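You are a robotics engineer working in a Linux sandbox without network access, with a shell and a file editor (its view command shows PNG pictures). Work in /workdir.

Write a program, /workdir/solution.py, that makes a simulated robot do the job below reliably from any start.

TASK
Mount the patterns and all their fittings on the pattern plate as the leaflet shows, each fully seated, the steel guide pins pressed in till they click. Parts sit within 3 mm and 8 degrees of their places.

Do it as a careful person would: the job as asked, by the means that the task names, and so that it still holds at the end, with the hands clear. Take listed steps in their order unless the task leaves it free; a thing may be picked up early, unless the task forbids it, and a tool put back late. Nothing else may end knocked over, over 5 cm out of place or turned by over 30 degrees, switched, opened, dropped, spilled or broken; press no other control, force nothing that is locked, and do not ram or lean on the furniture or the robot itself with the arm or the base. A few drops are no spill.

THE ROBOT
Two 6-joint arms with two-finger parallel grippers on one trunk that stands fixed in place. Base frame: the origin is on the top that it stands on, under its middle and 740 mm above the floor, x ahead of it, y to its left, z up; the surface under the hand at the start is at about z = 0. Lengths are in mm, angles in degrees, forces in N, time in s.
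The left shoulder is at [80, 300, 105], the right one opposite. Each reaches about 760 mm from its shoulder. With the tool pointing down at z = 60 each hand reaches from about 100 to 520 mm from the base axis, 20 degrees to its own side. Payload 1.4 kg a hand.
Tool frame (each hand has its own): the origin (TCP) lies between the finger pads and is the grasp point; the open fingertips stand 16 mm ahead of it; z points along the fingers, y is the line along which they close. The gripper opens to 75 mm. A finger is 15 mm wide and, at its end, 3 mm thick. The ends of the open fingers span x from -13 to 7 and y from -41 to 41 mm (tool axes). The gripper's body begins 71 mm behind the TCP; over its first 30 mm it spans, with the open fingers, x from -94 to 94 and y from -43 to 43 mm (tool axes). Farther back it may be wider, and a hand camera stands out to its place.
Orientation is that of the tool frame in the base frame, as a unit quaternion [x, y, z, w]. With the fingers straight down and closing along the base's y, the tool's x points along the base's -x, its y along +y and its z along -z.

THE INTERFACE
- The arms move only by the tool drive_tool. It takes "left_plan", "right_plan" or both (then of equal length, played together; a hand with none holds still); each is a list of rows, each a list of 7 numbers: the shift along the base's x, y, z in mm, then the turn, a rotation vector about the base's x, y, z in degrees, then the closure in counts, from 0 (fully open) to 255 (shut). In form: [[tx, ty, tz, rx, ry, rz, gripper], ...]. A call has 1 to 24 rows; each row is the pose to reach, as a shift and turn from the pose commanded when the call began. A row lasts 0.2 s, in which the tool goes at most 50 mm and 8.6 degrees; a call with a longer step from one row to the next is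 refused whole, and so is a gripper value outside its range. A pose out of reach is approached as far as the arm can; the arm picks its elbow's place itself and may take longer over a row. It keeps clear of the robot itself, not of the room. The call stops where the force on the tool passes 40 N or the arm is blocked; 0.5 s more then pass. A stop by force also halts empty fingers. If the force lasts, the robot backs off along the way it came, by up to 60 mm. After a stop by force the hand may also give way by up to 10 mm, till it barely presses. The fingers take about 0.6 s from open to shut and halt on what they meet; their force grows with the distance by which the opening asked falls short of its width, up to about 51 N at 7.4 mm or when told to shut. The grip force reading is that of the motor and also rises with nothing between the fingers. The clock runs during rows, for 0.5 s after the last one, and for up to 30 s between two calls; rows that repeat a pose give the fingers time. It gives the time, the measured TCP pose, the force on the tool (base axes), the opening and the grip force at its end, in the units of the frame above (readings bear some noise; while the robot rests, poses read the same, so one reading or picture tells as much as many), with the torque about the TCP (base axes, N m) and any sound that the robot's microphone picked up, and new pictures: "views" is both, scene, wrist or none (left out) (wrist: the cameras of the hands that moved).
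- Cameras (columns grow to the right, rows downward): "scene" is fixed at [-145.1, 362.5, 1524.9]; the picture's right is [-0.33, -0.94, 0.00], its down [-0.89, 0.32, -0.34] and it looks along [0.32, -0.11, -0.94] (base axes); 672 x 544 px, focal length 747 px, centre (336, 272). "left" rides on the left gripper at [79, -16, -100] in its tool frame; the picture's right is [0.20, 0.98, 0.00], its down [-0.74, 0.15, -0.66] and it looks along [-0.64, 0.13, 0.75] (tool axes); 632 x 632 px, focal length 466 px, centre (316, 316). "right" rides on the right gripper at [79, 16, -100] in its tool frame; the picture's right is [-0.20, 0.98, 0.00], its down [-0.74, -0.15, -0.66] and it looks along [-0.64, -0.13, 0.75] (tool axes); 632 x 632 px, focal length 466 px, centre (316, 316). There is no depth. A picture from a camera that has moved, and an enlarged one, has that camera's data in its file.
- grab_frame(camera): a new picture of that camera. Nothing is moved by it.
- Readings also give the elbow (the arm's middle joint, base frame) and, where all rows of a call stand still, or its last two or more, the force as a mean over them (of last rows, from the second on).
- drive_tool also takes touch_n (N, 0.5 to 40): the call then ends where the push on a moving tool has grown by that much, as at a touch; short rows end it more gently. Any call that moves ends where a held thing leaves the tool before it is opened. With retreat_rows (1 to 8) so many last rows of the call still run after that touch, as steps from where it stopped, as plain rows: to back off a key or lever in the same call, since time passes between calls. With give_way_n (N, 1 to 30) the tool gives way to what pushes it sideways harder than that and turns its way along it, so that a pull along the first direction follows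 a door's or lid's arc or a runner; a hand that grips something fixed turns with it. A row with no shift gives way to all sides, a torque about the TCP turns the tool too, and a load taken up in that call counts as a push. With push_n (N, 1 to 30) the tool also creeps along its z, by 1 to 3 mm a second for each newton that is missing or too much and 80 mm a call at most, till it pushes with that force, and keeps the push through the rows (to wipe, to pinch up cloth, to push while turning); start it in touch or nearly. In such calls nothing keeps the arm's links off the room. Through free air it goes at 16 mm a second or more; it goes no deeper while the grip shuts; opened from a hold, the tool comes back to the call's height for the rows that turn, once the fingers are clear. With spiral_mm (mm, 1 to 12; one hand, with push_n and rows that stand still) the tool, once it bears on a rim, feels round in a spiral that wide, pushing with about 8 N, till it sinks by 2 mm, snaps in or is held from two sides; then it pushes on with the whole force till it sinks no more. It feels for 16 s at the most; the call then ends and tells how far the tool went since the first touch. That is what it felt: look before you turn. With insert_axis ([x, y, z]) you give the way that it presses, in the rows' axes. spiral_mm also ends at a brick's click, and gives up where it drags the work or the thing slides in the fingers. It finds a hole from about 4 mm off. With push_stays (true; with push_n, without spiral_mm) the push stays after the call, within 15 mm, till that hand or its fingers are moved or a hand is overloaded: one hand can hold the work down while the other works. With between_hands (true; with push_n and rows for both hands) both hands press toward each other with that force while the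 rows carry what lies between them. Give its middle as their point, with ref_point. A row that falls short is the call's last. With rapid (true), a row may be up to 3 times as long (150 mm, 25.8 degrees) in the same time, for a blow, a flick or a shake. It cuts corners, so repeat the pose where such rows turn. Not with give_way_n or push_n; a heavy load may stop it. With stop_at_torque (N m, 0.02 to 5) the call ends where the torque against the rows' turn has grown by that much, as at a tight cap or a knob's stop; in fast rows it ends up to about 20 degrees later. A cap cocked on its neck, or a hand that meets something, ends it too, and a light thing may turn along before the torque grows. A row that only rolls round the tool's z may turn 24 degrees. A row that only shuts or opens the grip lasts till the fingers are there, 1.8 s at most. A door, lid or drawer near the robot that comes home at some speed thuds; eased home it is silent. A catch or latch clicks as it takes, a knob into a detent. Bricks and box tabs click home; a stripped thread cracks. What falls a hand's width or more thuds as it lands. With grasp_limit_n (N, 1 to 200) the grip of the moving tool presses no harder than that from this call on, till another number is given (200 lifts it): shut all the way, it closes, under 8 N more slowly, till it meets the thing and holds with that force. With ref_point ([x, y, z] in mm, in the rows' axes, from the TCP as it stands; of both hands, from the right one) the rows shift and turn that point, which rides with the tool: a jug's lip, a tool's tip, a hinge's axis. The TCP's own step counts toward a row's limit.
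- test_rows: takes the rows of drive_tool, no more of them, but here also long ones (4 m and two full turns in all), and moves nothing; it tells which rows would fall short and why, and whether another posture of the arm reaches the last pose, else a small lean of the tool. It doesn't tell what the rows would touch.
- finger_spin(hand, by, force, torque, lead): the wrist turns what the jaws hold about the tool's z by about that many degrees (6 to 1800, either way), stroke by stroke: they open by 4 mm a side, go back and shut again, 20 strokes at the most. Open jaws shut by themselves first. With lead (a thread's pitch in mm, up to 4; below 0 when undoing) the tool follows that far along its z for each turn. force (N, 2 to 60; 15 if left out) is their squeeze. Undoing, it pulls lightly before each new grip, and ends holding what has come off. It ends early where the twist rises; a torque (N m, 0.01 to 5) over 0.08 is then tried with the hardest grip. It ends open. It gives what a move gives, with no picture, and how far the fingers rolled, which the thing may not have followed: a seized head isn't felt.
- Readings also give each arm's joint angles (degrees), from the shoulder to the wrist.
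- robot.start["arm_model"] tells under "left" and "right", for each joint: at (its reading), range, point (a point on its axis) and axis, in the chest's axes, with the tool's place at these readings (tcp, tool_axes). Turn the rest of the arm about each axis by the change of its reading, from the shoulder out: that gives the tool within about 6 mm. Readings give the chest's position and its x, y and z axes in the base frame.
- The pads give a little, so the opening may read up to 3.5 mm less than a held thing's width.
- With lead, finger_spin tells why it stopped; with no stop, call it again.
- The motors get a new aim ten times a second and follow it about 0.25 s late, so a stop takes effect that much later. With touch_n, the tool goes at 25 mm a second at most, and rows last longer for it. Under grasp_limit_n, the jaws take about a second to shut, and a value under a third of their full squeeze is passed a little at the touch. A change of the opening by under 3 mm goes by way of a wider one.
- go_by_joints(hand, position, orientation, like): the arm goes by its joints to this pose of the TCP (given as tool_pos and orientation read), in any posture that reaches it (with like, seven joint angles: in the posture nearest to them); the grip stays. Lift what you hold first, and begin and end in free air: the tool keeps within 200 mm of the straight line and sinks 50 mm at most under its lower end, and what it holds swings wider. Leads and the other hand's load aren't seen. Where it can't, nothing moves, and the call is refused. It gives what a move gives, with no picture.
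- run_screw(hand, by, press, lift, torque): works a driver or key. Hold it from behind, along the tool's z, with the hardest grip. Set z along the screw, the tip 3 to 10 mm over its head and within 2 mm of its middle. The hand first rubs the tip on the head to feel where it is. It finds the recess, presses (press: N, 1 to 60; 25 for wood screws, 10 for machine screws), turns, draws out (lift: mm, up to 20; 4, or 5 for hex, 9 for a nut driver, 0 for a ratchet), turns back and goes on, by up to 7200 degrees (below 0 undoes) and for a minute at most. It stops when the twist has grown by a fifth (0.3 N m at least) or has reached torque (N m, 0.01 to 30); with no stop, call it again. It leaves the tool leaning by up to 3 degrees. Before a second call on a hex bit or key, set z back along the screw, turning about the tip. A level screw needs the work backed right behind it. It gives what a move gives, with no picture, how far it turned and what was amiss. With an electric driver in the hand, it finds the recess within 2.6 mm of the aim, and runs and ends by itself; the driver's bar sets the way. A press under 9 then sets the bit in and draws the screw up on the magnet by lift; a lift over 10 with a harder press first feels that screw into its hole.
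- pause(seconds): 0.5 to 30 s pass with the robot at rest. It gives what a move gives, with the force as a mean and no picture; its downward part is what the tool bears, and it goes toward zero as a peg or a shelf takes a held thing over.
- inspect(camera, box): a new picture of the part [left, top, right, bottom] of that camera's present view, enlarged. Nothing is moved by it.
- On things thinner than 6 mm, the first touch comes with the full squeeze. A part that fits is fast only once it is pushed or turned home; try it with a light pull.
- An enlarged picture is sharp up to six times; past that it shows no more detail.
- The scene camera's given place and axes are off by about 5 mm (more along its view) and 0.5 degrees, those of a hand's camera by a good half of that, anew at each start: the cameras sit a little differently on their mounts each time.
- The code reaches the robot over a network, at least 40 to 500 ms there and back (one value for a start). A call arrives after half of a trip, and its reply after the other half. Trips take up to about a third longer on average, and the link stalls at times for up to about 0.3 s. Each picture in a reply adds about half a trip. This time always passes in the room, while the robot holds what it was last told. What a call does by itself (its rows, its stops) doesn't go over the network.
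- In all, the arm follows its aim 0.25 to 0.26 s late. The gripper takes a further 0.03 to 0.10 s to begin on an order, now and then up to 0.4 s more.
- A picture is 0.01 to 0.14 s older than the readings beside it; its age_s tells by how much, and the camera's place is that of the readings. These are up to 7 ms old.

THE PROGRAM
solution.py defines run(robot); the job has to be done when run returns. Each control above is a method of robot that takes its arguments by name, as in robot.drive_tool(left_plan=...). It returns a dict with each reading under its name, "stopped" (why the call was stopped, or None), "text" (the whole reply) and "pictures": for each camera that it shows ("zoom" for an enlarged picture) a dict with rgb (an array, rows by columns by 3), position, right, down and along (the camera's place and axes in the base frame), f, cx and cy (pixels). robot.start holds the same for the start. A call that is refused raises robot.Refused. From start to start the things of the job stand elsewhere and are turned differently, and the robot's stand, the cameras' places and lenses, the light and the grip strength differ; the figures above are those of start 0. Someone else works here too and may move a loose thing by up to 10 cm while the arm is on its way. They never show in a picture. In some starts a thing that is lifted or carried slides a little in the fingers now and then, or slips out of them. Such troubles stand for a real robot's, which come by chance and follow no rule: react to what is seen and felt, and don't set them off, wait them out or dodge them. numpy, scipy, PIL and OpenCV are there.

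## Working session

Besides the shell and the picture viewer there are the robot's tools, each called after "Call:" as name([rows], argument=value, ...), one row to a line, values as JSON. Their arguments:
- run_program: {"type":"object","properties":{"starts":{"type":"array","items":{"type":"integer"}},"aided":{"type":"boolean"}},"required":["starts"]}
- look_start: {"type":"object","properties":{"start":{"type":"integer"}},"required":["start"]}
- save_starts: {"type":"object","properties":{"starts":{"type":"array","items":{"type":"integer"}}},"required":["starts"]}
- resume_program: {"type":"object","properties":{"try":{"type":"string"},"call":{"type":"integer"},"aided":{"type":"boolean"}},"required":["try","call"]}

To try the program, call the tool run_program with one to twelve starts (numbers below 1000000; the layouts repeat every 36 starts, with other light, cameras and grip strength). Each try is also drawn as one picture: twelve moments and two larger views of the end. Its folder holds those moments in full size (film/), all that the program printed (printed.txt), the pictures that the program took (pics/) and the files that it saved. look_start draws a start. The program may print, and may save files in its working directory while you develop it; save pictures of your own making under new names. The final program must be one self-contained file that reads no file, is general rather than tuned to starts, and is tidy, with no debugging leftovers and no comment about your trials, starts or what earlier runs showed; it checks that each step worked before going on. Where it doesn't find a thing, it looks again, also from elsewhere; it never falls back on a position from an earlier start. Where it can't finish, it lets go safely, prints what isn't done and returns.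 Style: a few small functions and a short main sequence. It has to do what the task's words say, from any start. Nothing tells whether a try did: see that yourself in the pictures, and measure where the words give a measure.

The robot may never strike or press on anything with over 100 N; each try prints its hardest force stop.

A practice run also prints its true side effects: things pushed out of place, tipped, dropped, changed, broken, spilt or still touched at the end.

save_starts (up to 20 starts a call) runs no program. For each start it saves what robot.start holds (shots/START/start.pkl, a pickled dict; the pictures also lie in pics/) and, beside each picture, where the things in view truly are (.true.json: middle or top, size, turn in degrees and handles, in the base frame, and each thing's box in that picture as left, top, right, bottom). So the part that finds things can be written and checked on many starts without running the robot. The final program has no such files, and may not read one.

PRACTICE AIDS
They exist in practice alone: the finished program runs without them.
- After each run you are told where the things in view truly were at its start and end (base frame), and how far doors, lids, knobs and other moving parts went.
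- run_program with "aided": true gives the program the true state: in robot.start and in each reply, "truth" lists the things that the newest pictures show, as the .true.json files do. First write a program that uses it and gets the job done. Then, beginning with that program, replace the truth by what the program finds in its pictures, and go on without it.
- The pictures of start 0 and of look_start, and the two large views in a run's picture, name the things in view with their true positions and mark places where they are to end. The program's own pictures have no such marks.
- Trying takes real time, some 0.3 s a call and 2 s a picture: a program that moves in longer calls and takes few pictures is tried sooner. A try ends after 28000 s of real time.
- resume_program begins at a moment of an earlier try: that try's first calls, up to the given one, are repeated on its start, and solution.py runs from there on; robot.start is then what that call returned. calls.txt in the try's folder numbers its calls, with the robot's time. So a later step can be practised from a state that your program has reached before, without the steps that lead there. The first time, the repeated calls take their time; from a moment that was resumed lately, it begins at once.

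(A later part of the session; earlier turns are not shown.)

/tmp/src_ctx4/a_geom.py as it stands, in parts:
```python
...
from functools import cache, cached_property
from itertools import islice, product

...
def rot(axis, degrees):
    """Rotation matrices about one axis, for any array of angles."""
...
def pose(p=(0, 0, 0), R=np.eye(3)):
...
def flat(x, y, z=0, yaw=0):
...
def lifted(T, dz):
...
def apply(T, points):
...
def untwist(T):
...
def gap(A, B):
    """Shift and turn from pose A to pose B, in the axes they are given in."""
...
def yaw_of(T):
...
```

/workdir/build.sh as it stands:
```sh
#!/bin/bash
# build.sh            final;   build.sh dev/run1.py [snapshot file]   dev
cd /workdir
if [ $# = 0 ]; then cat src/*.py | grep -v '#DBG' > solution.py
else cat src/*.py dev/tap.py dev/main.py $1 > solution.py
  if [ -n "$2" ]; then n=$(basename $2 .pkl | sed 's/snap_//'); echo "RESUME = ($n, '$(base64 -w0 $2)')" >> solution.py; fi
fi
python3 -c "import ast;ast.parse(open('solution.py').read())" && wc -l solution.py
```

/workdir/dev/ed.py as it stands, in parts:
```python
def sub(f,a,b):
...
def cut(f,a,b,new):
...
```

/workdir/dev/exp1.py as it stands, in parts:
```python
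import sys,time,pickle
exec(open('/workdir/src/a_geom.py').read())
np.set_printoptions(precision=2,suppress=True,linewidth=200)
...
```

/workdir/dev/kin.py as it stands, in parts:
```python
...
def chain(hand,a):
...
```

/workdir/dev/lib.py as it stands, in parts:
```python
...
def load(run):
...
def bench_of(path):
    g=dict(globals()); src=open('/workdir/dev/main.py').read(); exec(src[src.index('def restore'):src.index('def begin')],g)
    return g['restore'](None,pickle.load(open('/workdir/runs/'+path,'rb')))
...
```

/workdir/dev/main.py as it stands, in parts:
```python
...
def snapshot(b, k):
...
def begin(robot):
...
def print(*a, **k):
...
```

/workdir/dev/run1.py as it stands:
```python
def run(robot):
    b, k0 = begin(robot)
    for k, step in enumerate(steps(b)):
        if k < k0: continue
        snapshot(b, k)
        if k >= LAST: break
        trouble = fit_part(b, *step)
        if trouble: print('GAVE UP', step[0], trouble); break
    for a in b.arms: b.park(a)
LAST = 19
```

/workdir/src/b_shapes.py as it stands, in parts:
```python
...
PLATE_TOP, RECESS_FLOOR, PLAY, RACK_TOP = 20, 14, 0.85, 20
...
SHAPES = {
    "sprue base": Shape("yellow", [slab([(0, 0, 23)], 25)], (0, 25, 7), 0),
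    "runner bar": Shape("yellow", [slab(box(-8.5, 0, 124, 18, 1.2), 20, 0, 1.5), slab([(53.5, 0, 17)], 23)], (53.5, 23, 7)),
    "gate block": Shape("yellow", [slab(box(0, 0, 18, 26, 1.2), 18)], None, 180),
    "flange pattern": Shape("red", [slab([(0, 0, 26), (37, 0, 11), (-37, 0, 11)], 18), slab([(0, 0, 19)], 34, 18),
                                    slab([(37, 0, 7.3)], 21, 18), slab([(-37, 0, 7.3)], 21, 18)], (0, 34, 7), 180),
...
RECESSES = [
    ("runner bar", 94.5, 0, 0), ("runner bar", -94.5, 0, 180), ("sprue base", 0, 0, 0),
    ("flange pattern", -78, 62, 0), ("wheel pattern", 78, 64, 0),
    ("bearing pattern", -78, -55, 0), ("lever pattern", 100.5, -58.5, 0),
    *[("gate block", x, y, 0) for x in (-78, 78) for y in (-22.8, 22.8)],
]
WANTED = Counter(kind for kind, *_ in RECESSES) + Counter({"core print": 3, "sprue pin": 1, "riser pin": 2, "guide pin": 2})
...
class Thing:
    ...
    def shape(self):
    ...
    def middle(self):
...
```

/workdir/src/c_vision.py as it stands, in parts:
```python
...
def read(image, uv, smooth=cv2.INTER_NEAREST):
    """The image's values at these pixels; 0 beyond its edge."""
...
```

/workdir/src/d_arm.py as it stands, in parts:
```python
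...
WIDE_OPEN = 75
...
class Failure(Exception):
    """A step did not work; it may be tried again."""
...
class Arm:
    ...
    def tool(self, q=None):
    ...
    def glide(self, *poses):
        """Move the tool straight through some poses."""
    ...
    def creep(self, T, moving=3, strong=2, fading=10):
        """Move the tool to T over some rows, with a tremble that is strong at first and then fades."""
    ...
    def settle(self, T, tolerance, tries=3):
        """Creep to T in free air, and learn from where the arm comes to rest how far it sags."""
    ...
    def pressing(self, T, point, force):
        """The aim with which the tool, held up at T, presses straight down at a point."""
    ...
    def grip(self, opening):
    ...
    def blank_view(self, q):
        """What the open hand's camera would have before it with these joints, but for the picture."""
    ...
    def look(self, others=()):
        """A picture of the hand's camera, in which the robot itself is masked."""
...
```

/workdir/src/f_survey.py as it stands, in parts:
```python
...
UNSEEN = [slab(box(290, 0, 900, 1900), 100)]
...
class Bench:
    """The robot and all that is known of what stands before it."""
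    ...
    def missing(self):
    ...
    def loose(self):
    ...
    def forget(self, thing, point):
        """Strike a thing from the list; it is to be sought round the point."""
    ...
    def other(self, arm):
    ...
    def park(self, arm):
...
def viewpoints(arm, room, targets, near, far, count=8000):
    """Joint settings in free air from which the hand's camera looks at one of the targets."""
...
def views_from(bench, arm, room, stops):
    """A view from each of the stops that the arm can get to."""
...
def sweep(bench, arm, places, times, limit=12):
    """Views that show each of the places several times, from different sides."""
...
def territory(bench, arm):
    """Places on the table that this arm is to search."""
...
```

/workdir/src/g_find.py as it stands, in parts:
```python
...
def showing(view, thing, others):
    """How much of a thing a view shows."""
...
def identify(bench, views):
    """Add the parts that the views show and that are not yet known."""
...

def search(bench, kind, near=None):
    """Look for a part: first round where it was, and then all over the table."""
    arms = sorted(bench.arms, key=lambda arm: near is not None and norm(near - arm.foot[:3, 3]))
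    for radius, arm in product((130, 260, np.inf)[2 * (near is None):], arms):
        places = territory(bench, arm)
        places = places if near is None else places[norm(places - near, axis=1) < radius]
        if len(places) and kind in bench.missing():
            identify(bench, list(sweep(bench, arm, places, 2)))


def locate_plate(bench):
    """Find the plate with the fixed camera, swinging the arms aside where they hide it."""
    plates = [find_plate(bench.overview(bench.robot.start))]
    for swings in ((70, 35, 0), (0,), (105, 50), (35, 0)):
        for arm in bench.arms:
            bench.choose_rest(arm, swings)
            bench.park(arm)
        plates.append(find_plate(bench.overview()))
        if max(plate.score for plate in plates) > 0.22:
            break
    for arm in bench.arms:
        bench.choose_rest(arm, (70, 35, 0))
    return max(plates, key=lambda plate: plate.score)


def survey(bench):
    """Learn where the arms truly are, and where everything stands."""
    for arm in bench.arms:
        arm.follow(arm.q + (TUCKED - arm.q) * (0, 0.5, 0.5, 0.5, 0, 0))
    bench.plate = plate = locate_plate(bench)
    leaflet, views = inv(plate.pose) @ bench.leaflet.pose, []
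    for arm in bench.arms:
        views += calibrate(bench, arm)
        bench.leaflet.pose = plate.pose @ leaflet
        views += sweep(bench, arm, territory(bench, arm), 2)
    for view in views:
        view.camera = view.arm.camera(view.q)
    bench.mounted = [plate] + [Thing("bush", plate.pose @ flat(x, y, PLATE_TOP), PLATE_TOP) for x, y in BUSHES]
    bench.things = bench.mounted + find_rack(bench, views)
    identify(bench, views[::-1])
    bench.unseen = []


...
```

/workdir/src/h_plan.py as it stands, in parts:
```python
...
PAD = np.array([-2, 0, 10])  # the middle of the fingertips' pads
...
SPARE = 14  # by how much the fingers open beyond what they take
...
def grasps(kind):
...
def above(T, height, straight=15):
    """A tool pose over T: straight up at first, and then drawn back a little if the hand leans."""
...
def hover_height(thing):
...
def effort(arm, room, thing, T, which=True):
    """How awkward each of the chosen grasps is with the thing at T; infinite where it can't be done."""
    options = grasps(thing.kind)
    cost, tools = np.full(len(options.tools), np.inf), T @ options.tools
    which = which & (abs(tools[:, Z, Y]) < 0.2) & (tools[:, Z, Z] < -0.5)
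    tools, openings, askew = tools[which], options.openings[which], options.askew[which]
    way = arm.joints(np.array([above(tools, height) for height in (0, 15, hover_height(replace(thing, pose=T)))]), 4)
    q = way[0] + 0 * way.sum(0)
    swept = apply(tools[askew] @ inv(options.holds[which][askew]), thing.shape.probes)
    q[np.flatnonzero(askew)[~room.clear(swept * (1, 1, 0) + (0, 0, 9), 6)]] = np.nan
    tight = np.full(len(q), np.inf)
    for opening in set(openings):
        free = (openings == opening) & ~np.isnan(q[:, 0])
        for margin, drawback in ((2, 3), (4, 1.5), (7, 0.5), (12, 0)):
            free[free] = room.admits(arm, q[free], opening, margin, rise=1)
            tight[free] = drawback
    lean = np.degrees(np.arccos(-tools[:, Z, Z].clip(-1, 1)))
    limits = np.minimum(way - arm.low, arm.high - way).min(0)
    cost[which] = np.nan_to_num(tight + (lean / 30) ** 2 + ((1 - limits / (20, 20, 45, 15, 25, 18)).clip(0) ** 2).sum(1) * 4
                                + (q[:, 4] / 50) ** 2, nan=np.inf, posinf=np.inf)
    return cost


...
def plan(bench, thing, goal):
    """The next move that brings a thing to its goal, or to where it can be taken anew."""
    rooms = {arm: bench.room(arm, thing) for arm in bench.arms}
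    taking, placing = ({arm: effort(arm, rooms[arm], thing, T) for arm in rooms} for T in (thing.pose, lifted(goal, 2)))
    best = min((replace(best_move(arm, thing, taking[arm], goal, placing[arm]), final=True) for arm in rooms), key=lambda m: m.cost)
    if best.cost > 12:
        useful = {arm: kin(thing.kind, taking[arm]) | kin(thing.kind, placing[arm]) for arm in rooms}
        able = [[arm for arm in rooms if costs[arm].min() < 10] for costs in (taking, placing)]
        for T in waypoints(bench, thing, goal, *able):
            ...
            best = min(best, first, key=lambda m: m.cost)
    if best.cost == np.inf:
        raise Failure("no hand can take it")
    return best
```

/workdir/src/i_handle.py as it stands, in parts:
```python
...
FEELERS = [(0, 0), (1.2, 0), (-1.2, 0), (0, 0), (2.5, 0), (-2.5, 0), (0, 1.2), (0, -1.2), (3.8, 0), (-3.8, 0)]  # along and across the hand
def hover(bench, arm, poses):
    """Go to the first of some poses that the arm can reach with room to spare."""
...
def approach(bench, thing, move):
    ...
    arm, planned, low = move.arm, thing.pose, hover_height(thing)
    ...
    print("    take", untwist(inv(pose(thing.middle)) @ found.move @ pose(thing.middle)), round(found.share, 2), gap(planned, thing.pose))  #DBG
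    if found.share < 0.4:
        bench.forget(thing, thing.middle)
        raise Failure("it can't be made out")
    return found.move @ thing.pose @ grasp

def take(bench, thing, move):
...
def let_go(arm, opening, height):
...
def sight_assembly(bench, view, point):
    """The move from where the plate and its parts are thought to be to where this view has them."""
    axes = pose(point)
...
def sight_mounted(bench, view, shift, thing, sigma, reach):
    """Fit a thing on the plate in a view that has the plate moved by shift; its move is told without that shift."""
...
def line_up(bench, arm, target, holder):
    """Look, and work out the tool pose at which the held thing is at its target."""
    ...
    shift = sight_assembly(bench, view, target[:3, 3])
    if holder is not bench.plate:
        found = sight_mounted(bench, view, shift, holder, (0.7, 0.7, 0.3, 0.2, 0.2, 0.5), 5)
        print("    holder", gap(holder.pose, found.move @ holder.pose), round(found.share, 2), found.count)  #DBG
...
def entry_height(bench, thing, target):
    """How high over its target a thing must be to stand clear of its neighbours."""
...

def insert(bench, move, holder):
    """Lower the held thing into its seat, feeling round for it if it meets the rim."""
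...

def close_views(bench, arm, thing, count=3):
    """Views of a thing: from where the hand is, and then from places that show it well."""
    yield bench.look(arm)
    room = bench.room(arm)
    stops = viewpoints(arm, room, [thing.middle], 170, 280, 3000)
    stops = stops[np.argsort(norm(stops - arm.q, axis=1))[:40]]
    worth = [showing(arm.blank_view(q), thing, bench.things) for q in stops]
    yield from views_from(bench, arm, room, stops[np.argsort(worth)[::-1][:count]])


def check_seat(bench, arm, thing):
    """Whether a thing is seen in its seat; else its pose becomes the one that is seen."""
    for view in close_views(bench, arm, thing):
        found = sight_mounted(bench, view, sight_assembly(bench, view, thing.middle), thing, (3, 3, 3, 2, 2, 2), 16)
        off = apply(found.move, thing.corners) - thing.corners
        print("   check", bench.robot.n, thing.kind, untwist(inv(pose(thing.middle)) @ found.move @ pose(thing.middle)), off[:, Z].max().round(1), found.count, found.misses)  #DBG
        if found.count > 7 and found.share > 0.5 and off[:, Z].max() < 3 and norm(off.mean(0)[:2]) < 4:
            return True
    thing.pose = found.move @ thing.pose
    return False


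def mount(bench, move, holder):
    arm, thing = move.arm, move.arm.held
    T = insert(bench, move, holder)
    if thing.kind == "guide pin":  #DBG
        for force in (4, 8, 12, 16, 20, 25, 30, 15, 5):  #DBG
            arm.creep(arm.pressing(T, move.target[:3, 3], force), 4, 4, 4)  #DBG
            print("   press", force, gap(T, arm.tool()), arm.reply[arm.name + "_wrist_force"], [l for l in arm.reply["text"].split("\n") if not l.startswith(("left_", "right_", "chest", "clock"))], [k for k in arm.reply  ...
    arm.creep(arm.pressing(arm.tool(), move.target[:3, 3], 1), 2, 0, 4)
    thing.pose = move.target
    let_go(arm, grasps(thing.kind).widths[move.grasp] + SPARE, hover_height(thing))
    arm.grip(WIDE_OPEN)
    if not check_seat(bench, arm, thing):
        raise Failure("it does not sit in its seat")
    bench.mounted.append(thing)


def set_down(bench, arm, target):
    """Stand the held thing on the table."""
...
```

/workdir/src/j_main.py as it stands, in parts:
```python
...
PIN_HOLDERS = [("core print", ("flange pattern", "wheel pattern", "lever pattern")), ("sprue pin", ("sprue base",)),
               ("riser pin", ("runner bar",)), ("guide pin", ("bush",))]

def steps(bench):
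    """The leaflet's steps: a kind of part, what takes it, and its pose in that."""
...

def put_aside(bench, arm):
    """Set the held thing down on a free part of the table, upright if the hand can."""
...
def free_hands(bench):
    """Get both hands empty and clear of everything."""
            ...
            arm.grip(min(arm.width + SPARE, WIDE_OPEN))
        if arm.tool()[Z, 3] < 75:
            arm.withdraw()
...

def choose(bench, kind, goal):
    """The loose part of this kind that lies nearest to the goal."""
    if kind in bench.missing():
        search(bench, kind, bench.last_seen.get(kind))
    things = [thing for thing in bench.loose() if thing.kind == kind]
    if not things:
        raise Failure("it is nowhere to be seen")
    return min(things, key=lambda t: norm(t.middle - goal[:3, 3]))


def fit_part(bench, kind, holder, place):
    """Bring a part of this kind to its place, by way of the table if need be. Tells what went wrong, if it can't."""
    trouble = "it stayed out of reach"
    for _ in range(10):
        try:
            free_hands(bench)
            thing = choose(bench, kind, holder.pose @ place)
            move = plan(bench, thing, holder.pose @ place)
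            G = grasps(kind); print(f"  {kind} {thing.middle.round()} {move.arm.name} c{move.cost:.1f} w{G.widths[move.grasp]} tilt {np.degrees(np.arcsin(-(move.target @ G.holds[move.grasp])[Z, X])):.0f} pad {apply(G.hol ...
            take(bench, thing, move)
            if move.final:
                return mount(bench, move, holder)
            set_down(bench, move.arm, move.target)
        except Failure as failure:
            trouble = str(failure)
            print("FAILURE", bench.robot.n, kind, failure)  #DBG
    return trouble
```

```bash
cd /workdir && grep -v "^      settle\|    plate\|holder\|    held" runs/031_start0/dbg.txt | cut -c1-230
```

```text
  sprue pin [ 73. -63.  40.] right c2.4 w24.0 tilt 30 pad [ 0.  0. 47.] final True [355. 112.] call 732
    take [-1.5  2.7 -1.9  0.   0.1  0.3] 0.98 [0. 0. 0. 0. 0. 0.]
    grip 22.8 24.0 [ 0.1 -0.4  0.2 -0.  -0.1 -0.2] [0.4, 0.5, -0.3]
   peck 752 11 (0, 0) [ 0.  -0.7 13.8] [1.2 1.4 7.6] [ 1.3  1.8 -2.3  0.5 -0.4 -0.3] [-0.2, -0.5, 0.7] []
   check 758 sprue pin [ 1.2  0.5 -1.2 -0.   0.   0. ] -1.2 90 0
  riser pin [ 572. -183.   31.] right c1.6 w28.0 tilt 20 pad [-4. -1. 36.] final True [352. -36.] call 760
    take [-0.   0.   1.8 -0.1 -0.1 -0.1] 1.0 [-3.9 -0.7  0.   0.   0.   1.4]
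    grip 26.7 28.0 [-0.3  0.2 -0.2  0.2 -0.1 -0.1] [-0.1, -1.1, 0.5]
   peck 781 11 (0, 0) [-0.2  0.  12.1] [ 0.1 -0.1  7.9] [-0.3  0.3 -0.1  0.1  0.1 -0.1] [-0.7, -1.6, 0.4] []
   check 787 riser pin [ 0.1  0.2 -0.4  0.1 -0.1  0. ] -0.3 67 0
  riser pin [ 539. -423.   31.] right c4.9 w28.0 tilt 45 pad [ 0.  0. 37.] final True [358. 260.] call 789
    take [ 0.1 -0.1  2.3 -0.3 -0.1  0.3] 1.0 [-1.2  0.6  0.   0.   0.   1.6]
    grip 26.6 28.0 [-0.5 -0.2  0.4 -0.   0.1  0.1] [0.0, 0.3, -0.1]
   peck 811 11 (0, 0) [-0.2 -1.  16.4] [0.1 0.7 5.8] [-0.1  0.5  0.1  0.2 -0.   0. ] [-1.4, -2.0, 1.1] []
   check 817 riser pin [-0.6 -1.2  0.4  0.   0.1  0.1] 0.5 74 1
  guide pin [ 352. -114.   32.] right c0.9 w16.0 tilt 20 pad [ 0.  0. 35.] final True [435. -53.] call 819
    take [ 0.1  0.  -0.2 -0.1 -0.1 -0.1] 1.0 [-3.3  2.9  0.   0.   0.   1.9]
    grip 14.9 16.0 [ 0.9  0.3 -0.5 -0.2  0.   0. ] [-1.1, -0.2, 1.1]
   peck 840 12 (0, 0) [ 0.3  0.5 14.6] [0.3 0.9 9.5] [ 0.7  0.1  6.5  0.5 -0.4  0. ] [0.3, 0.6, 2.8] []
   peck 847 12 (1.2, 0) [ 0.1  0.1 11.5] [0.  0.4 9.8] [-0.3 -0.3  6.4  0.2 -0.6 -0. ] [-1.2, -0.4, 3.1] []
   peck 854 12 (-1.2, 0) [ 0.9 -0.1 14. ] [0.9 1.1 9.9] [ 1.3  1.   6.5  0.4 -0.7 -0.1] [0.0, 0.3, 3.6] []
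   peck 861 12 (0, 0) [ 1.1  0.1 14.4] [ 0.7  0.5 10.9] [-0.1  0.7  6.8  0.7 -0.5  0.3] [-0.4, -0.6, 2.6] []
   peck 867 12 (2.5, 0) [-0.1  0.2 14.7] [-1.1 -0.4  9.1] [-1.3 -0.8  6.4  0.2 -0.2 -0.1] [-1.9, -0.9, 2.7] []
   peck 874 12 (-2.5, 0) [ 0.4  0.2 14.7] [ 0.8 -0.3 11.1] [-0.1 -0.2  9.9  0.4 -0.8 -0.2] [-1.6, -0.9, 3.9] []
   peck 880 12 (0, 1.2) [ 0.5 -0.5 14.3] [ 1.6 -0.8  9.9] [ 0.6 -0.5  4.7  0.4 -0.5 -0.2] [-0.2, 0.3, 2.2] []
   press 4 [ 0.7 -0.5  4.   0.1 -0.5 -0.1] [-1.3, 0.2, 4.0] ["right joints allow a turn about the tool's z of: [120.0, -120.0]"] ['stopped', 'text', 'clock', "right joints allow a turn about the tool's z of", 'chest position', 'ch
   press 8 [ 0.8 -0.9  2.6  0.  -0.4 -0.2] [0.7, 0.7, 8.6] ["right joints allow a turn about the tool's z of: [120.0, -120.0]"] ['stopped', 'text', 'clock', "right joints allow a turn about the tool's z of", 'chest position', 'che
   press 12 [ 0.3 -1.1  0.5  0.1 -0.2 -0.2] [-5.3, -2.8, 10.0] ["right joints allow a turn about the tool's z of: [120.0, -120.0]"] ['stopped', 'text', 'clock', "right joints allow a turn about the tool's z of", 'chest position', 
   press 16 [-0.5 -0.4 -3.5 -0.1  0.3 -0.1] [0.8, 0.6, 13.4] ["right joints allow a turn about the tool's z of: [120.0, -120.0]", 'heard: snap'] ['stopped', 'text', 'clock', "right joints allow a turn about the tool's z of", 'ches
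   press 20 [-0.9 -1.1 -4.2 -0.1  0.6 -0.2] [1.2, 0.4, 18.1] ["right joints allow a turn about the tool's z of: [120.0, -120.0]"] ['stopped', 'text', 'clock', "right joints allow a turn about the tool's z of", 'chest position', 'c
   press 25 [-2.8 -1.4 -6.3 -0.4  1.  -0.1] [0.6, -0.9, 21.5] ["right joints allow a turn about the tool's z of: [120.0, -120.0]"] ['stopped', 'text', 'clock', "right joints allow a turn about the tool's z of", 'chest position', '
   press 30 [ -4.1  -2.  -10.6  -0.8   1.7  -0.1] [0.3, -1.0, 24.0] ["right joints allow a turn about the tool's z of: [120.0, -120.0]"] ['stopped', 'text', 'clock', "right joints allow a turn about the tool's z of", 'chest positi
   press 15 [ 0.  -0.4 -3.4 -0.2  0.6 -0. ] [-0.2, -0.2, 12.2] ["right joints allow a turn about the tool's z of: [120.0, -120.0]"] ['stopped', 'text', 'clock', "right joints allow a turn about the tool's z of", 'chest position', 
   press 5 [ 0.5  0.1 -1.4 -0.1 -0.1 -0. ] [-0.2, -0.2, 3.2] ["right joints allow a turn about the tool's z of: [120.0, -120.0]"] ['stopped', 'text', 'clock', "right joints allow a turn about the tool's z of", 'chest position', 'c
   check 895 guide pin [ 0.3  0.2 -0.7 -0.4  0.2  0.1] -0.6 57 1
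  guide pin [ 572. -368.   32.] right c4.4 w16.0 tilt 40 pad [-4.  0. 36.] final True [276. 277.] call 897
    take [-0.1  0.   2.2 -0.2  0.  -0.2] 1.0 [ 0.   0.9  0.   0.   0.  -1.4]
    grip 14.9 16.0 [ 0.9  0.3  0.4 -0.1 -0.5 -0.1] [0.3, 0.0, -0.1]
   peck 919 12 (0, 0) [ 1.6  0.1 15. ] [-1.2  1.8  8.8] [-1.2  1.2  6.8  0.8 -0.2  0.2] [0.9, 3.9, 3.0] []
   peck 926 12 (1.2, 0) [ 0.3  0.2 12.5] [-0.2 -0.4  8.2] [-0.6 -0.4  6.3  0.3 -0.1  0.3] [0.3, -1.1, 2.5] []
   peck 933 12 (-1.2, 0) [ 0.1 -0.2 13. ] [0.8 1.4 9.4] [-0.4  1.   6.5  0.9 -0.   0.3] [-1.3, -3.2, 1.2] []
   peck 939 12 (0, 0) [-0.6  0.4 15. ] [0.5 0.9 8.6] [-0.2  0.5  6.4  0.8 -0.2  0.1] [-1.9, -1.8, 2.6] []
   peck 946 12 (2.5, 0) [-1.5  1.  13.9] [-0.5 -0.8  9. ] [-0.7 -1.2  4.3  0.  -0.3 -0. ] [-1.7, -4.9, 1.8] []
   press 4 [-1.4 -1.2  4.1 -0.  -0.2  0.1] [1.7, 4.8, 6.3] ["right joints allow a turn about the tool's z of: [120.0, -110.0]"] ['stopped', 'text', 'clock', "right joints allow a turn about the tool's z of", 'chest position', 'che
   press 8 [-0.  -2.   2.1 -0.3  0.2  0.1] [1.4, 6.8, 9.7] ["right joints allow a turn about the tool's z of: [120.0, -110.0]"] ['stopped', 'text', 'clock', "right joints allow a turn about the tool's z of", 'chest position', 'che
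   press 12 [-2.2 -2.8 -1.6 -0.8  0.3  0.1] [-1.1, -3.0, 11.1] ["right joints allow a turn about the tool's z of: [120.0, -110.0]"] ['stopped', 'text', 'clock', "right joints allow a turn about the tool's z of", 'chest position', 
   press 16 [-2.6 -3.8 -6.3 -1.   0.5 -0. ] [0.1, 0.8, 14.2] ["right joints allow a turn about the tool's z of: [120.0, -110.0]", 'heard: snap'] ['stopped', 'text', 'clock', "right joints allow a turn about the tool's z of", 'ches
   [stopped] 951 stopped in row 8 (right hand): the arm was blocked; the commanded pose is now the measured one
FAILURE 951 guide pin the arm was stopped short
      down 0 [-0.7  0.9  1.8  0.4 -0.   0. ] [-0.2, 0.2, -0.1]
      down -4 [-0.4  2.   0.2  0.8 -0.  -0.1] [-1.2, 0.1, -0.2]
  guide pin [191.  76.  32.] left c0.2 w16.0 tilt 10 pad [ 0.  0. 34.] final True [276. 277.] call 965
    take [ 0.7 -1.  -2.1 -0.3  0.  -0. ] 0.95 [ 0.3  2.4  0.   0.   0.  -3. ]
    grip 14.7 16.0 [ 0.6 -1.  -0.2 -0.   0.1 -0.1] [0.1, -0.8, -0.2]
   peck 989 12 (0, 0) [-0.   0.1 14.5] [ 0.8 -0.4  8.9] [ 0.8 -0.5  4.2  0.  -0.2  0. ] [0.0, 0.4, 4.1] []
   press 4 [ 1.   0.   3.8  0.  -0.1  0.2] [-1.1, -0.3, 6.3] ["left joints allow a turn about the tool's z of: [110.0, -140.0]", 'stops so far: 1'] ['stopped', 'text', 'clock', "left joints allow a turn about the tool's z of", 'ch
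   press 8 [ 0.6 -0.4  2.9  0.2 -0.1  0.1] [1.2, 0.2, 11.3] ["left joints allow a turn about the tool's z of: [110.0, -140.0]", 'stops so far: 1'] ['stopped', 'text', 'clock', "left joints allow a turn about the tool's z of", 'che
   press 12 [ 0.9 -0.3 -0.6  0.  -0.1 -0. ] [0.6, 0.0, 11.7] ["left joints allow a turn about the tool's z of: [110.0, -140.0]", 'heard: snap', 'stops so far: 1'] ['stopped', 'text', 'clock', "left joints allow a turn about the to
   press 16 [ 0.8 -0.2 -0.7  0.1  0.2 -0.2] [0.0, 0.2, 13.9] ["left joints allow a turn about the tool's z of: [110.0, -140.0]", 'stops so far: 1'] ['stopped', 'text', 'clock', "left joints allow a turn about the tool's z of", 'ch
   press 20 [ 0.6 -0.4 -1.   0.1 -0.1 -0.4] [0.2, 1.0, 18.5] ["left joints allow a turn about the tool's z of: [110.0, -140.0]", 'stops so far: 1'] ['stopped', 'text', 'clock', "left joints allow a turn about the tool's z of", 'ch
   press 25 [-0.2 -0.  -2.6  0.2  0.2 -0.1] [1.7, -1.0, 21.9] ["left joints allow a turn about the tool's z of: [110.0, -140.0]", 'stops so far: 1'] ['stopped', 'text', 'clock', "left joints allow a turn about the tool's z of", 'c
   press 30 [-1.5  0.4 -4.5  0.2  0.9 -0.3] [-0.1, -1.0, 24.6] ["left joints allow a turn about the tool's z of: [110.0, -140.0]", 'stops so far: 1'] ['stopped', 'text', 'clock', "left joints allow a turn about the tool's z of", '
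   press 15 [ 0.8 -0.6 -0.8  0.1 -0.1 -0.4] [1.5, 0.1, 13.5] ["left joints allow a turn about the tool's z of: [110.0, -140.0]", 'stops so far: 1'] ['stopped', 'text', 'clock', "left joints allow a turn about the tool's z of", 'ch
   press 5 [ 1.1  0.1 -0.7  0.2 -0.1 -0.2] [1.7, -0.7, 5.2] ["left joints allow a turn about the tool's z of: [110.0, -140.0]", 'stops so far: 1'] ['stopped', 'text', 'clock', "left joints allow a turn about the tool's z of", 'che
   check 1004 guide pin [-0.4  0.3 -0.5 -0.3 -0.3  0. ] -0.5 56 0
```

View /workdir/runs/031_start0/film.png

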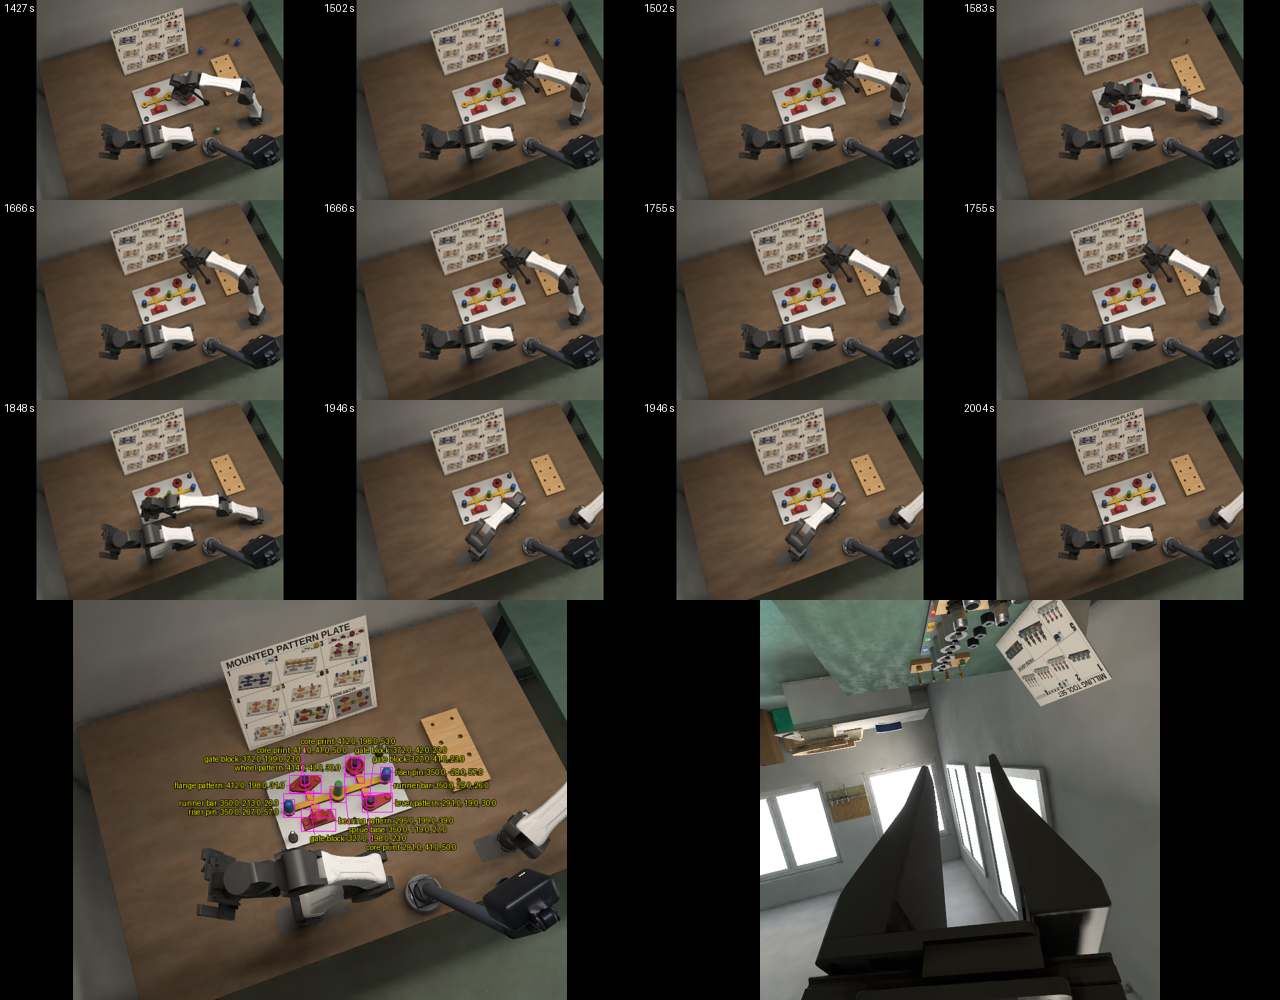

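```bash
cd /workdir && python3 - <<'E'
exec(open('/workdir/dev/lib.py').read())
L=load('031_start0'); aim=None
for n,name,kw,rep in L:
    if name=='drive_tool':
        a='left' if 'left_plan' in kw else 'right'; p=np.array(kw[a+'_plan'])
        if n in (880,946,989): cum=np.zeros(6)
        if 880<n<=889 or 946<n<=951 or 989<n<=998:
            cum+=p[-1,:6]; print(n,a,cum,round(norm(cum[:3])),rep[a+'_wrist_force'],rep[a+'_joint angles'],rep.get('heard'),rep['stopped'])
E
```

```text
881 right [-3.85 -2.46 -6.9  -0.83  1.28  0.01] 8 [-1.3, 0.2, 4.0] [35.0, 30.2, 0.0, 78.1, 50.6, 90.6, 2.9] None None
882 right [-11.85  -7.59 -20.24  -2.49   3.85   0.03] 25 [0.7, 0.7, 8.6] [34.9, 30.3, 0.0, 78.1, 50.6, 90.6, 2.8] None None
883 right [-20.21 -12.98 -32.93  -4.16   6.42   0.04] 41 [-5.3, -2.8, 10.0] [34.8, 30.3, 0.0, 78.6, 50.2, 90.4, 2.8] None None
884 right [-28.9  -18.6  -44.96  -5.82   8.99   0.04] 57 [0.8, 0.6, 13.4] [35.0, 30.9, 0.0, 78.5, 50.3, 90.3, 2.9] snap None
885 right [-37.88 -24.43 -56.32  -7.48  11.55   0.04] 72 [1.2, 0.4, 18.1] [34.8, 31.0, 0.0, 78.5, 50.4, 90.1, 2.9] None None
886 right [-49.48 -31.99 -69.56  -9.57  14.76   0.03] 91 [0.6, -0.9, 21.5] [35.0, 31.1, 0.0, 78.8, 50.5, 90.2, 3.0] None None
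887 right [-61.44 -39.8  -81.71 -11.65  17.97   0.01] 110 [0.3, -1.0, 24.0] [35.0, 31.6, 0.0, 78.9, 50.7, 90.1, 3.0] None None
888 right [-26.69 -17.17 -42.02  -5.41   8.34   0.04] 53 [-0.2, -0.2, 12.2] [34.9, 31.2, 0.0, 78.0, 50.7, 90.2, 2.8] None None
889 right [ -5.82  -3.72 -10.3   -1.25   1.92   0.02] 12 [-0.2, -0.2, 3.2] [35.0, 30.7, 0.0, 78.5, 50.1, 90.5, 2.8] None None
947 right [ -2.77  -7.66 -14.7   -2.67   0.96  -0.01] 17 [1.7, 4.8, 6.3] [70.3, 56.0, 0.0, 39.6, 43.9, 86.7, -5.4] None None
948 right [ -8.75 -24.23 -42.58  -8.     2.86  -0.04] 50 [1.4, 6.8, 9.7] [70.0, 56.5, 0.0, 39.0, 44.4, 86.3, -5.5] None None
949 right [-15.26 -42.26 -68.34 -13.34   4.77  -0.07] 82 [-1.1, -3.0, 11.1] [70.2, 56.5, 0.0, 39.6, 44.3, 86.5, -5.4] None None
950 right [-22.22 -61.57 -91.89 -18.68   6.67  -0.09] 113 [0.1, 0.8, 14.2] [70.2, 56.4, 0.0, 40.6, 43.6, 86.5, -5.2] snap None
951 right [ -29.56  -81.92 -113.15  -24.02    8.57   -0.11] 143 [0.3, -0.3, 0.5] [70.2, 56.3, 0.0, 39.9, 43.4, 86.4, -5.2] None stopped in row 8 (right hand): the arm was blocked; the commanded pose is now the measured one
990 left [-2.3   0.21 -2.3   0.06  0.68 -0.01] 3 [-1.1, -0.3, 6.3] [5.7, -10.0, 0.0, 126.2, 56.8, 89.7, -10.8] None None
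991 left [-6.97  0.64 -6.8   0.19  2.04 -0.02] 10 [1.2, 0.2, 11.3] [6.0, -9.9, 0.0, 126.3, 56.6, 89.9, -10.6] None None
992 left [-11.74   1.07 -11.16   0.32   3.41  -0.03] 16 [0.6, 0.0, 11.7] [5.9, -9.7, 0.0, 127.0, 55.7, 89.7, -10.8] snap None
993 left [-16.61   1.52 -15.36   0.45   4.77  -0.04] 23 [0.0, 0.2, 13.9] [5.9, -9.5, 0.0, 126.9, 55.9, 89.7, -11.0] None None
994 left [-21.58   1.98 -19.41   0.58   6.13  -0.06] 29 [0.2, 1.0, 18.5] [6.0, -9.8, 0.0, 127.2, 55.6, 89.7, -11.1] None None
995 left [-27.92   2.57 -24.26   0.74   7.83  -0.07] 37 [1.7, -1.0, 21.9] [5.9, -9.5, 0.0, 127.3, 55.5, 89.8, -10.9] None None
996 left [-34.39   3.18 -28.87   0.91   9.53  -0.09] 45 [-0.1, -1.0, 24.6] [5.9, -9.1, 0.0, 127.4, 55.7, 89.7, -11.1] None None
997 left [-15.38   1.41 -14.32   0.42   4.43  -0.04] 21 [1.5, 0.1, 13.5] [6.0, -9.7, 0.0, 127.1, 55.6, 89.7, -11.1] None None
998 left [-3.45  0.31 -3.44  0.1   1.02 -0.01] 5 [1.7, -0.7, 5.2] [5.9, -9.6, 0.0, 126.9, 55.7, 89.8, -11.0] None None
```

```bash
cd /workdir && python3 - <<'E'
exec(open('dev/ed.py').read())
sub('h_plan.py','(lean / 30) ** 2 +','(lean / (18 if thing.kind == "guide pin" else 30)) ** 2 +')
sub('h_plan.py','''    if best.cost == np.inf:
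        raise Failure("no hand can take it")
    return best''','''    return best''')
cut('i_handle.py','def insert(','def close_views(','''def press_home(arm, T, point):
    """Push a guide pin ever harder, and tell whether it clicked."""
    for force in (6, 9, 12, 15, 18, 22, 26):
        arm.creep(arm.pressing(T, point, force), 4, 4, 4)
        clicked = any(sound in str(arm.reply.get("heard")) for sound in ("snap", "click"))
        print("   press", force, gap(T, arm.tool()), arm.reply[arm.name + "_wrist_force"], arm.reply.get("heard"))  #DBG
        if clicked or (force > 10 and gap(T, arm.tool())[Z] > 5):
            break
    arm.creep(arm.pressing(T, point, 2), 6, 4, 4)
    return clicked


def insert(bench, move, holder):
    """Lower the held thing into its seat, feeling round for it if it meets the rim."""
    arm, thing, target = move.arm, move.arm.held, move.target
    depth, entry = thing.shape.peg or PLATE_TOP - RECESS_FLOOR, entry_height(bench, thing, target)
    thing.floor = target[Z, 3] + depth + 1.5
    hover(bench, arm, [above(target @ inv(arm.hold), entry + extra, entry + 6) for extra in (30, 45, 65, 18)])
    T = line_up(bench, arm, target, holder)
    arm.glide(lifted(T, entry + 6))
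    for ahead, aside in FEELERS:
        arm.settle(lifted(T, entry + 6), 4)
        T = line_up(bench, arm, target, holder)
        T = pose(rot(Z, yaw_of(T)) @ (ahead, aside, 0)) @ T
        arm.settle(lifted(T, entry + 2.5), 0.8, 2)
        e0 = gap(T, arm.tool())  #DBG
        arm.creep(lifted(T, depth - 4), 12 + (entry - depth) / 3, 8 + int((entry - depth) / 3), 8)
        e1 = gap(T, arm.tool())  #DBG
        arm.creep(arm.pressing(T, target[:3, 3], 2), 4, 4, 6)
        print("   peck", bench.robot.n, round(entry), (ahead, aside), e0[:3], e1[:3], gap(T, arm.tool()), arm.reply[arm.name + "_wrist_force"])  #DBG
        proud = gap(T, arm.tool())[Z]
        if (proud < 8.5 and press_home(arm, T, target[:3, 3])) if thing.kind == "guide pin" else proud < 3.2:
            return
        arm.creep(lifted(T, entry + 3), 6, 2, 6)
    raise Failure("it does not go into its seat")


''')
cut('i_handle.py','def close_views(','def set_down(','''def close_views(bench, arm, thing, count=3):
    """Views of a thing from places that show it well."""
    room = bench.room(arm)
    stops = viewpoints(arm, room, [thing.middle], 170, 300, 3000)
    stops = stops[np.argsort(norm(stops - arm.q, axis=1))[:40]]
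    worth = [showing(arm.blank_view(q), thing, bench.things) for q in stops]
    yield from views_from(bench, arm, room, stops[np.argsort(worth)[::-1][:count]])


def seated(bench, thing, views):
    """Whether a thing is in its seat: so if one of the views shows it there, or if none can tell."""
    doubts = 0
    for view in views:
        shift = sight_assembly(bench, view, thing.middle)
        if shift is not None:
            found = sight_mounted(bench, view, shift, thing, (3, 3, 3, 2, 2, 2), 16)
            off = apply(found.move, thing.corners) - thing.corners
            print("   check", bench.robot.n, thing.kind, untwist(inv(pose(thing.middle)) @ found.move @ pose(thing.middle)), off[:, Z].max().round(1), found.count, found.misses)  #DBG
            if found.count > 7 and found.share > 0.5 and off[:, Z].max() < 2.5 and norm(off.mean(0)[:2]) < 3.5:
                return True
            doubts += found.count + found.misses > 7
    return not doubts


def mount(bench, move, holder):
    arm, thing = move.arm, move.arm.held
    insert(bench, move, holder)
    arm.creep(arm.pressing(arm.tool(), move.target[:3, 3], 1), 2, 0, 4)
    thing.pose = move.target
    let_go(arm, grasps(thing.kind).widths[move.grasp] + SPARE, hover_height(thing))
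    arm.grip(WIDE_OPEN)
    if not seated(bench, thing, chain([bench.look(arm)], close_views(bench, arm, thing))):
        bench.forget(thing, thing.middle)
        raise Failure("it does not sit in its seat")
    bench.mounted.append(thing)


''')
sub('i_handle.py','''    if found.share < 0.4:
        raise Failure("the plate can't be made out")
    return found.move
''','''    return found.move if found.share > 0.4 else None
''')
sub('i_handle.py','''to where this view has them."""''','''to where this view has them, if it does."""''')
sub('i_handle.py','''    if holder is not bench.plate:
''','''    if shift is None:
        raise Failure("the plate can't be made out")
    if holder is not bench.plate:
''')
sub('a_geom.py','import islice, product','import chain, islice, product')
cut('g_find.py','def search(','def locate_plate(','''def search(bench, kind, near=None):
    """Look for a part that is missing: round the place where it was, or else all over the table."""
    bench.unseen = UNSEEN
    arms = sorted(bench.arms, key=lambda arm: near is not None and norm(near - arm.foot[:3, 3]))
    for radius, arm in product((np.inf,) if near is None else (130, 260), arms):
        places = territory(bench, arm)
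        places = places if near is None else places[norm(places - near, axis=1) < radius]
        if len(places) and kind in bench.missing():
            identify(bench, list(sweep(bench, arm, places, 2)))
    bench.unseen = []


''')
sub('g_find.py','''    identify(bench, views[::-1])
    bench.unseen = []
''','''    identify(bench, views[::-1])
    search(bench, next(iter(bench.missing()), None))
''')
cut('j_main.py','def steps(','def put_aside(','''def seats(bench):
    """The leaflet's steps in their order: a kind of part, what takes it, and its pose there."""
    for kind, x, y, turn in RECESSES:
        yield kind, bench.plate, bench.plate.pose @ flat(x, y, RECESS_FLOOR, turn)
    for kind, holders in PIN_HOLDERS:
        for holder in [thing for thing in bench.mounted if thing.kind in holders]:
            x, z, _ = holder.shape.hole
            yield kind, holder, holder.pose @ flat(x, 0, z - SHAPES[kind].peg)


def filled(bench, kind, goal):
    return any(thing.kind == kind and norm(gap(thing.pose, goal)[:3]) < 10 for thing in bench.mounted)


''')
sub('j_main.py','if arm.tool()[Z, 3] < 75:','if arm.held or arm.tool()[Z, 3] < 100:')
cut('j_main.py','def choose(',None,'''def choose(bench, kind, goal):
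    """The nearest loose part of this kind that a hand can take, and its next move."""
    while bench.last_seen:
        search(bench, *bench.last_seen.popitem())
    if not any(thing.kind == kind for thing in bench.loose()):
        search(bench, kind)
    things = sorted((thing for thing in bench.loose() if thing.kind == kind), key=lambda t: norm(t.middle - goal[:3, 3]))
    for thing in things:
        move = plan(bench, thing, goal)
        if move.cost < np.inf:
            return thing, move
    for thing in things:
        bench.forget(thing, thing.middle)
    raise Failure("no hand can take it" if things else "it is nowhere to be seen")


def fit_part(bench, kind, holder, goal):
    """Bring a part of this kind to its seat, by way of the table if need be."""
    troubles = Counter()
    for _ in range(16):
        try:
            free_hands(bench)
            thing, move = choose(bench, kind, goal)
            G = grasps(kind); print(f"  {kind} {thing.middle.round()} up {thing.pose[Z, Z]:.1f} {move.arm.name} c{move.cost:.1f} w{G.widths[move.grasp]} tilt {np.degrees(np.arcsin(-(move.target @ G.holds[move.grasp])[Z, X])):.0f} pad {apply(G.holds[move.grasp], [PAD])[0].round()} final {move.final} {move.target[:2, 3].round()} call {bench.robot.n}")  #DBG
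            take(bench, thing, move)
            if move.final:
                return mount(bench, move, holder)
            set_down(bench, move.arm, move.target)
        except Failure as failure:
            print("FAILURE", bench.robot.n, kind, failure)  #DBG
            troubles[str(failure)] += 1
            if max(troubles.values()) > 4:
                break
    print(f"A {kind} could not be mounted: {'; '.join(troubles) or 'it stayed out of reach'}.")


def inspect_work(bench):
    """Look at all mounted parts once more; those that have left their seats count as missing."""
    parts = [thing for thing in bench.mounted if thing.kind in WANTED]
    for arm in bench.arms:
        own = [t for t in parts if norm(t.middle - arm.foot[:3, 3]) < norm(t.middle - bench.other(arm).foot[:3, 3])]
        views = list(sweep(bench, arm, np.array([t.middle for t in own]), 2, 4)) if own else []
        for thing in own:
            clear = [view for view in views if showing(view, thing, bench.things) > 0.3]
            if not seated(bench, thing, chain(clear, close_views(bench, arm, thing))):
                print("UNSEATED", bench.robot.n, thing.kind, thing.middle)  #DBG
                bench.mounted.remove(thing)
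                bench.forget(thing, thing.middle)


def finish(bench):
    """Leave both hands empty and clear of the work."""
    for _ in range(4):
        try:
            free_hands(bench)
            for arm in bench.arms:
                bench.park(arm)
            return
        except Failure as failure:
            print(f"The hands are not yet clear: {failure}.")


def run(robot):
    bench = Bench(robot)
    survey(bench)
    for _ in range(2):
        for kind, holder, goal in seats(bench):
            if not filled(bench, kind, goal):
                fit_part(bench, kind, holder, goal)
        finish(bench)
        inspect_work(bench)
        lacking = WANTED - Counter(thing.kind for thing in bench.mounted)
        if not lacking:
            break
    finish(bench)
    print("Not mounted: " + ", ".join(lacking.elements()) if lacking else "All parts are mounted.")
''')
s=open('dev/main.py').read()
s=s[:s.index('def run(robot):')]+'''def run(robot):
    b, k0 = begin(robot)
    for again in range(2):
        for k, (kind, holder, goal) in enumerate(seats(b)):
            if not filled(b, kind, goal):
                if not any(a.held for a in b.arms): snapshot(b, k)
                if k >= LAST: return
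                fit_part(b, kind, holder, goal)
                if not filled(b, kind, goal) and STOP: return finish(b)
        finish(b)
        snapshot(b, 19)
        inspect_work(b)
        lacking = WANTED - Counter(thing.kind for thing in b.mounted)
        if not lacking: break
    finish(b)
    import time
    print("DONE", dict(lacking), "cpu", round(time.process_time()))
'''
open('dev/main.py','w').write(s)
open('dev/run1.py','w').write('LAST, STOP = 19, True\n')
E
cat dev/plansim.py
```

```text
exec(open('/workdir/dev/lib.py').read())
def steps(b):
    P=b.plate.pose; holders={}
    for kind,x,y,turn in RECESSES: yield kind,P@flat(x,y,RECESS_FLOOR,turn)
    for pin,hs in (("core print",("flange pattern","wheel pattern","lever pattern")),("sprue pin",("sprue base",)),("riser pin",("runner bar",)),("guide pin",("bush",))):
        for h in [t for t in b.mounted if t.kind in hs]: yield pin,h.pose@flat(h.shape.hole[0],0,h.shape.hole[1]-SHAPES[pin].peg)
def simulate(b):
    for a in b.arms: b.choose_rest(a,(70,35,0))
    b.unseen=[]
    for kind,goal in steps(b):
        c=[t for t in b.things if t.kind==kind and t not in b.mounted]
        if not c: print('  none',kind); b.mounted.append(Thing(kind,goal)); b.things.append(b.mounted[-1]); continue
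        t=min(c,key=lambda t:norm(t.middle-goal[:3,3])); t0=time.time(); out=f'  {kind:16s}{t.middle.round()}'+(' LYING' if t.pose[2,2]<.5 else '')
        for hop in range(4):
            try: m=plan(b,t,goal)
            except Failure as e: out+=' FAIL'; break
            tilt=lambda T:round(np.degrees(np.arccos(min(1,-T[2,2])))*(1 if T[2,0]<0 else -1))
            G=grasps(kind); m.width=G.widths[m.grasp]; ask='ASKEW'*int(G.askew[m.grasp]); m.grasp=G.holds[m.grasp]
            out+=f' | {ask}{m.arm.name[0]} c{m.cost:.1f} w{m.width:.0f} t{tilt(t.pose@m.grasp)}/{tilt(m.target@m.grasp)}'+('' if m.final else f' via {m.target[:2,3].round()}')
            t.pose=m.target
            if m.final: break
        t.pose=goal; b.mounted.append(t); print(out,' %.1fs'%(time.time()-t0))
if __name__=='__main__':
  for s in map(int,sys.argv[1:]):
    L=load(f'013_start{s}'); b=Bench(Fake(L)); e,P=pickle.load(open(f'runs/013_start{s}/cal.pkl','rb'))
    for a,x in zip(b.arms,e): a.errors=x
    b.things=[Thing(*x) for x in pickle.load(open(f'runs/013_start{s}/things.pkl','rb'))]; b.plate=plate=b.things[0]
    b.mounted=[plate] + [Thing("bush", plate.pose @ flat(x, y, PLATE_TOP), PLATE_TOP) for x, y in BUSHES]; b.things+=b.mounted[1:]
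    print('==',s,plate.pose[:2,3]); simulate(b)Traceback (most recent call last):
  File "<stdin>", line 206, in <module>
ValueError: substring not found
```

```bash
cd /workdir && python3 - <<'E'
exec(open('dev/ed.py').read())
sub('g_find.py','''    search(bench, next(iter(bench.missing()), None))
''','''    bench.unseen = []
    for kind in bench.missing():
        search(bench, kind)
''')
open('dev/run1.py','w').write('''def run(robot):
    b, k0 = begin(robot)
    for again in range(2):
        for k, (kind, holder, goal) in enumerate(seats(b)):
            if not filled(b, kind, goal):
                if not any(a.held for a in b.arms): snapshot(b, k)
                if k >= LAST: return
                fit_part(b, kind, holder, goal)
                if not filled(b, kind, goal) and STOP: return finish(b)
        finish(b)
        snapshot(b, 19)
        inspect_work(b)
        lacking = WANTED - Counter(thing.kind for thing in b.mounted)
        if not lacking: break
    finish(b)
    import time
    print("DONE", dict(lacking), "cpu", round(time.process_time()))
LAST, STOP = 19, True
''')
s=open('dev/plansim.py').read().replace("            try: m=plan(b,t,goal)\n            except Failure as e: out+=' FAIL'; break\n","            m=plan(b,t,goal)\n            if m.cost==np.inf: out+=' FAIL'; break\n"); open('dev/plansim.py','w').write(s)
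E
tail -5 src/j_main.py; (python3 dev/plan24.py 0 1 2 3 4 5 6 7 8 9 10 11 > /tmp/p1.txt 2>&1 & python3 dev/plan24.py 12 13 14 15 16 17 18 19 20 21 22 23 > /tmp/p2.txt 2>&1; wait); cat /tmp/p1.txt /tmp/p2.txt | grep -c via; cat /tmp/p1.txt /tmp/p2.txt | grep "==\|FAIL\|ASKEW\|LYING\|Error\|via.*via" | cut -c1-170
```

```text
        lacking = WANTED - Counter(thing.kind for thing in bench.mounted)
        if not lacking:
            break
    finish(bench)
    print("Not mounted: " + ", ".join(lacking.elements()) if lacking else "All parts are mounted.")
39
== 0 [358. 130.] 0.45
== 1 [358. -74.] 0.3
== 2 [346. 114.] 0.41
== 3 [292. 270.] 0.44
== 4 [350. 195.] 0
  core print      [ 201. -219.   11.] LYING | r c6.9 w22 t-38/55  0.3s
== 5 [358. 170.] 0.57
== 6 [350. -95.] 0
  sprue pin       [ 551. -509.   12.] LYING | r c58.3 w24 t32/32 via [ 419. -366.] | r c9.7 w24 t32/-60  1.4s
== 7 [350. 328.] 0.51
== 8 [350.   2.] 0.37
== 9 [354. 124.] 0.5
== 10 [354. 230.] 0.43
  runner bar      [603. 680.  12.] | ASKEWl c24.4 w18 t45/45 via [210. 650.] | l c0.0 w18 t0/0  0.9s
== 11 [350. 150.] 0
== 12 [344. -90.] 0.44
== 13 [346. 220.] 0.34
== 14 [356. 128.] 0.52
== 15 [356. 218.] 0.25
  gate block      [ 646. -110.    9.] | ASKEWr c15.7 w18 t40/40  2.0s
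== 16 [344. 210.] 0.58
== 17 [350. 210.] 0
== 18 [344. 222.] 0.52
== 19 [344. 230.] 0.27
== 20 [246. 104.] 0.33
== 21 [346. -78.] 0.27
== 22 [ 348. -184.] 0.4
== 23 [348. 326.] 0.26
  runner bar      [629. 594.  12.] | ASKEWl c31.1 w18 t45/45 via [510. 370.] | l c0.5 w18 t-10/-10  0.9s
```

```bash
cd /workdir && df -h . | tail -1; du -sh runs; free -m | head -2; ./build.sh dev/run1.py
```

```text
/dev/vda        252G  3.3G   78G   4% /
1.6G	runs
               total        used        free      shared  buff/cache   available
Mem:            3984         330        3500          13         376        3653
1796 solution.py
```

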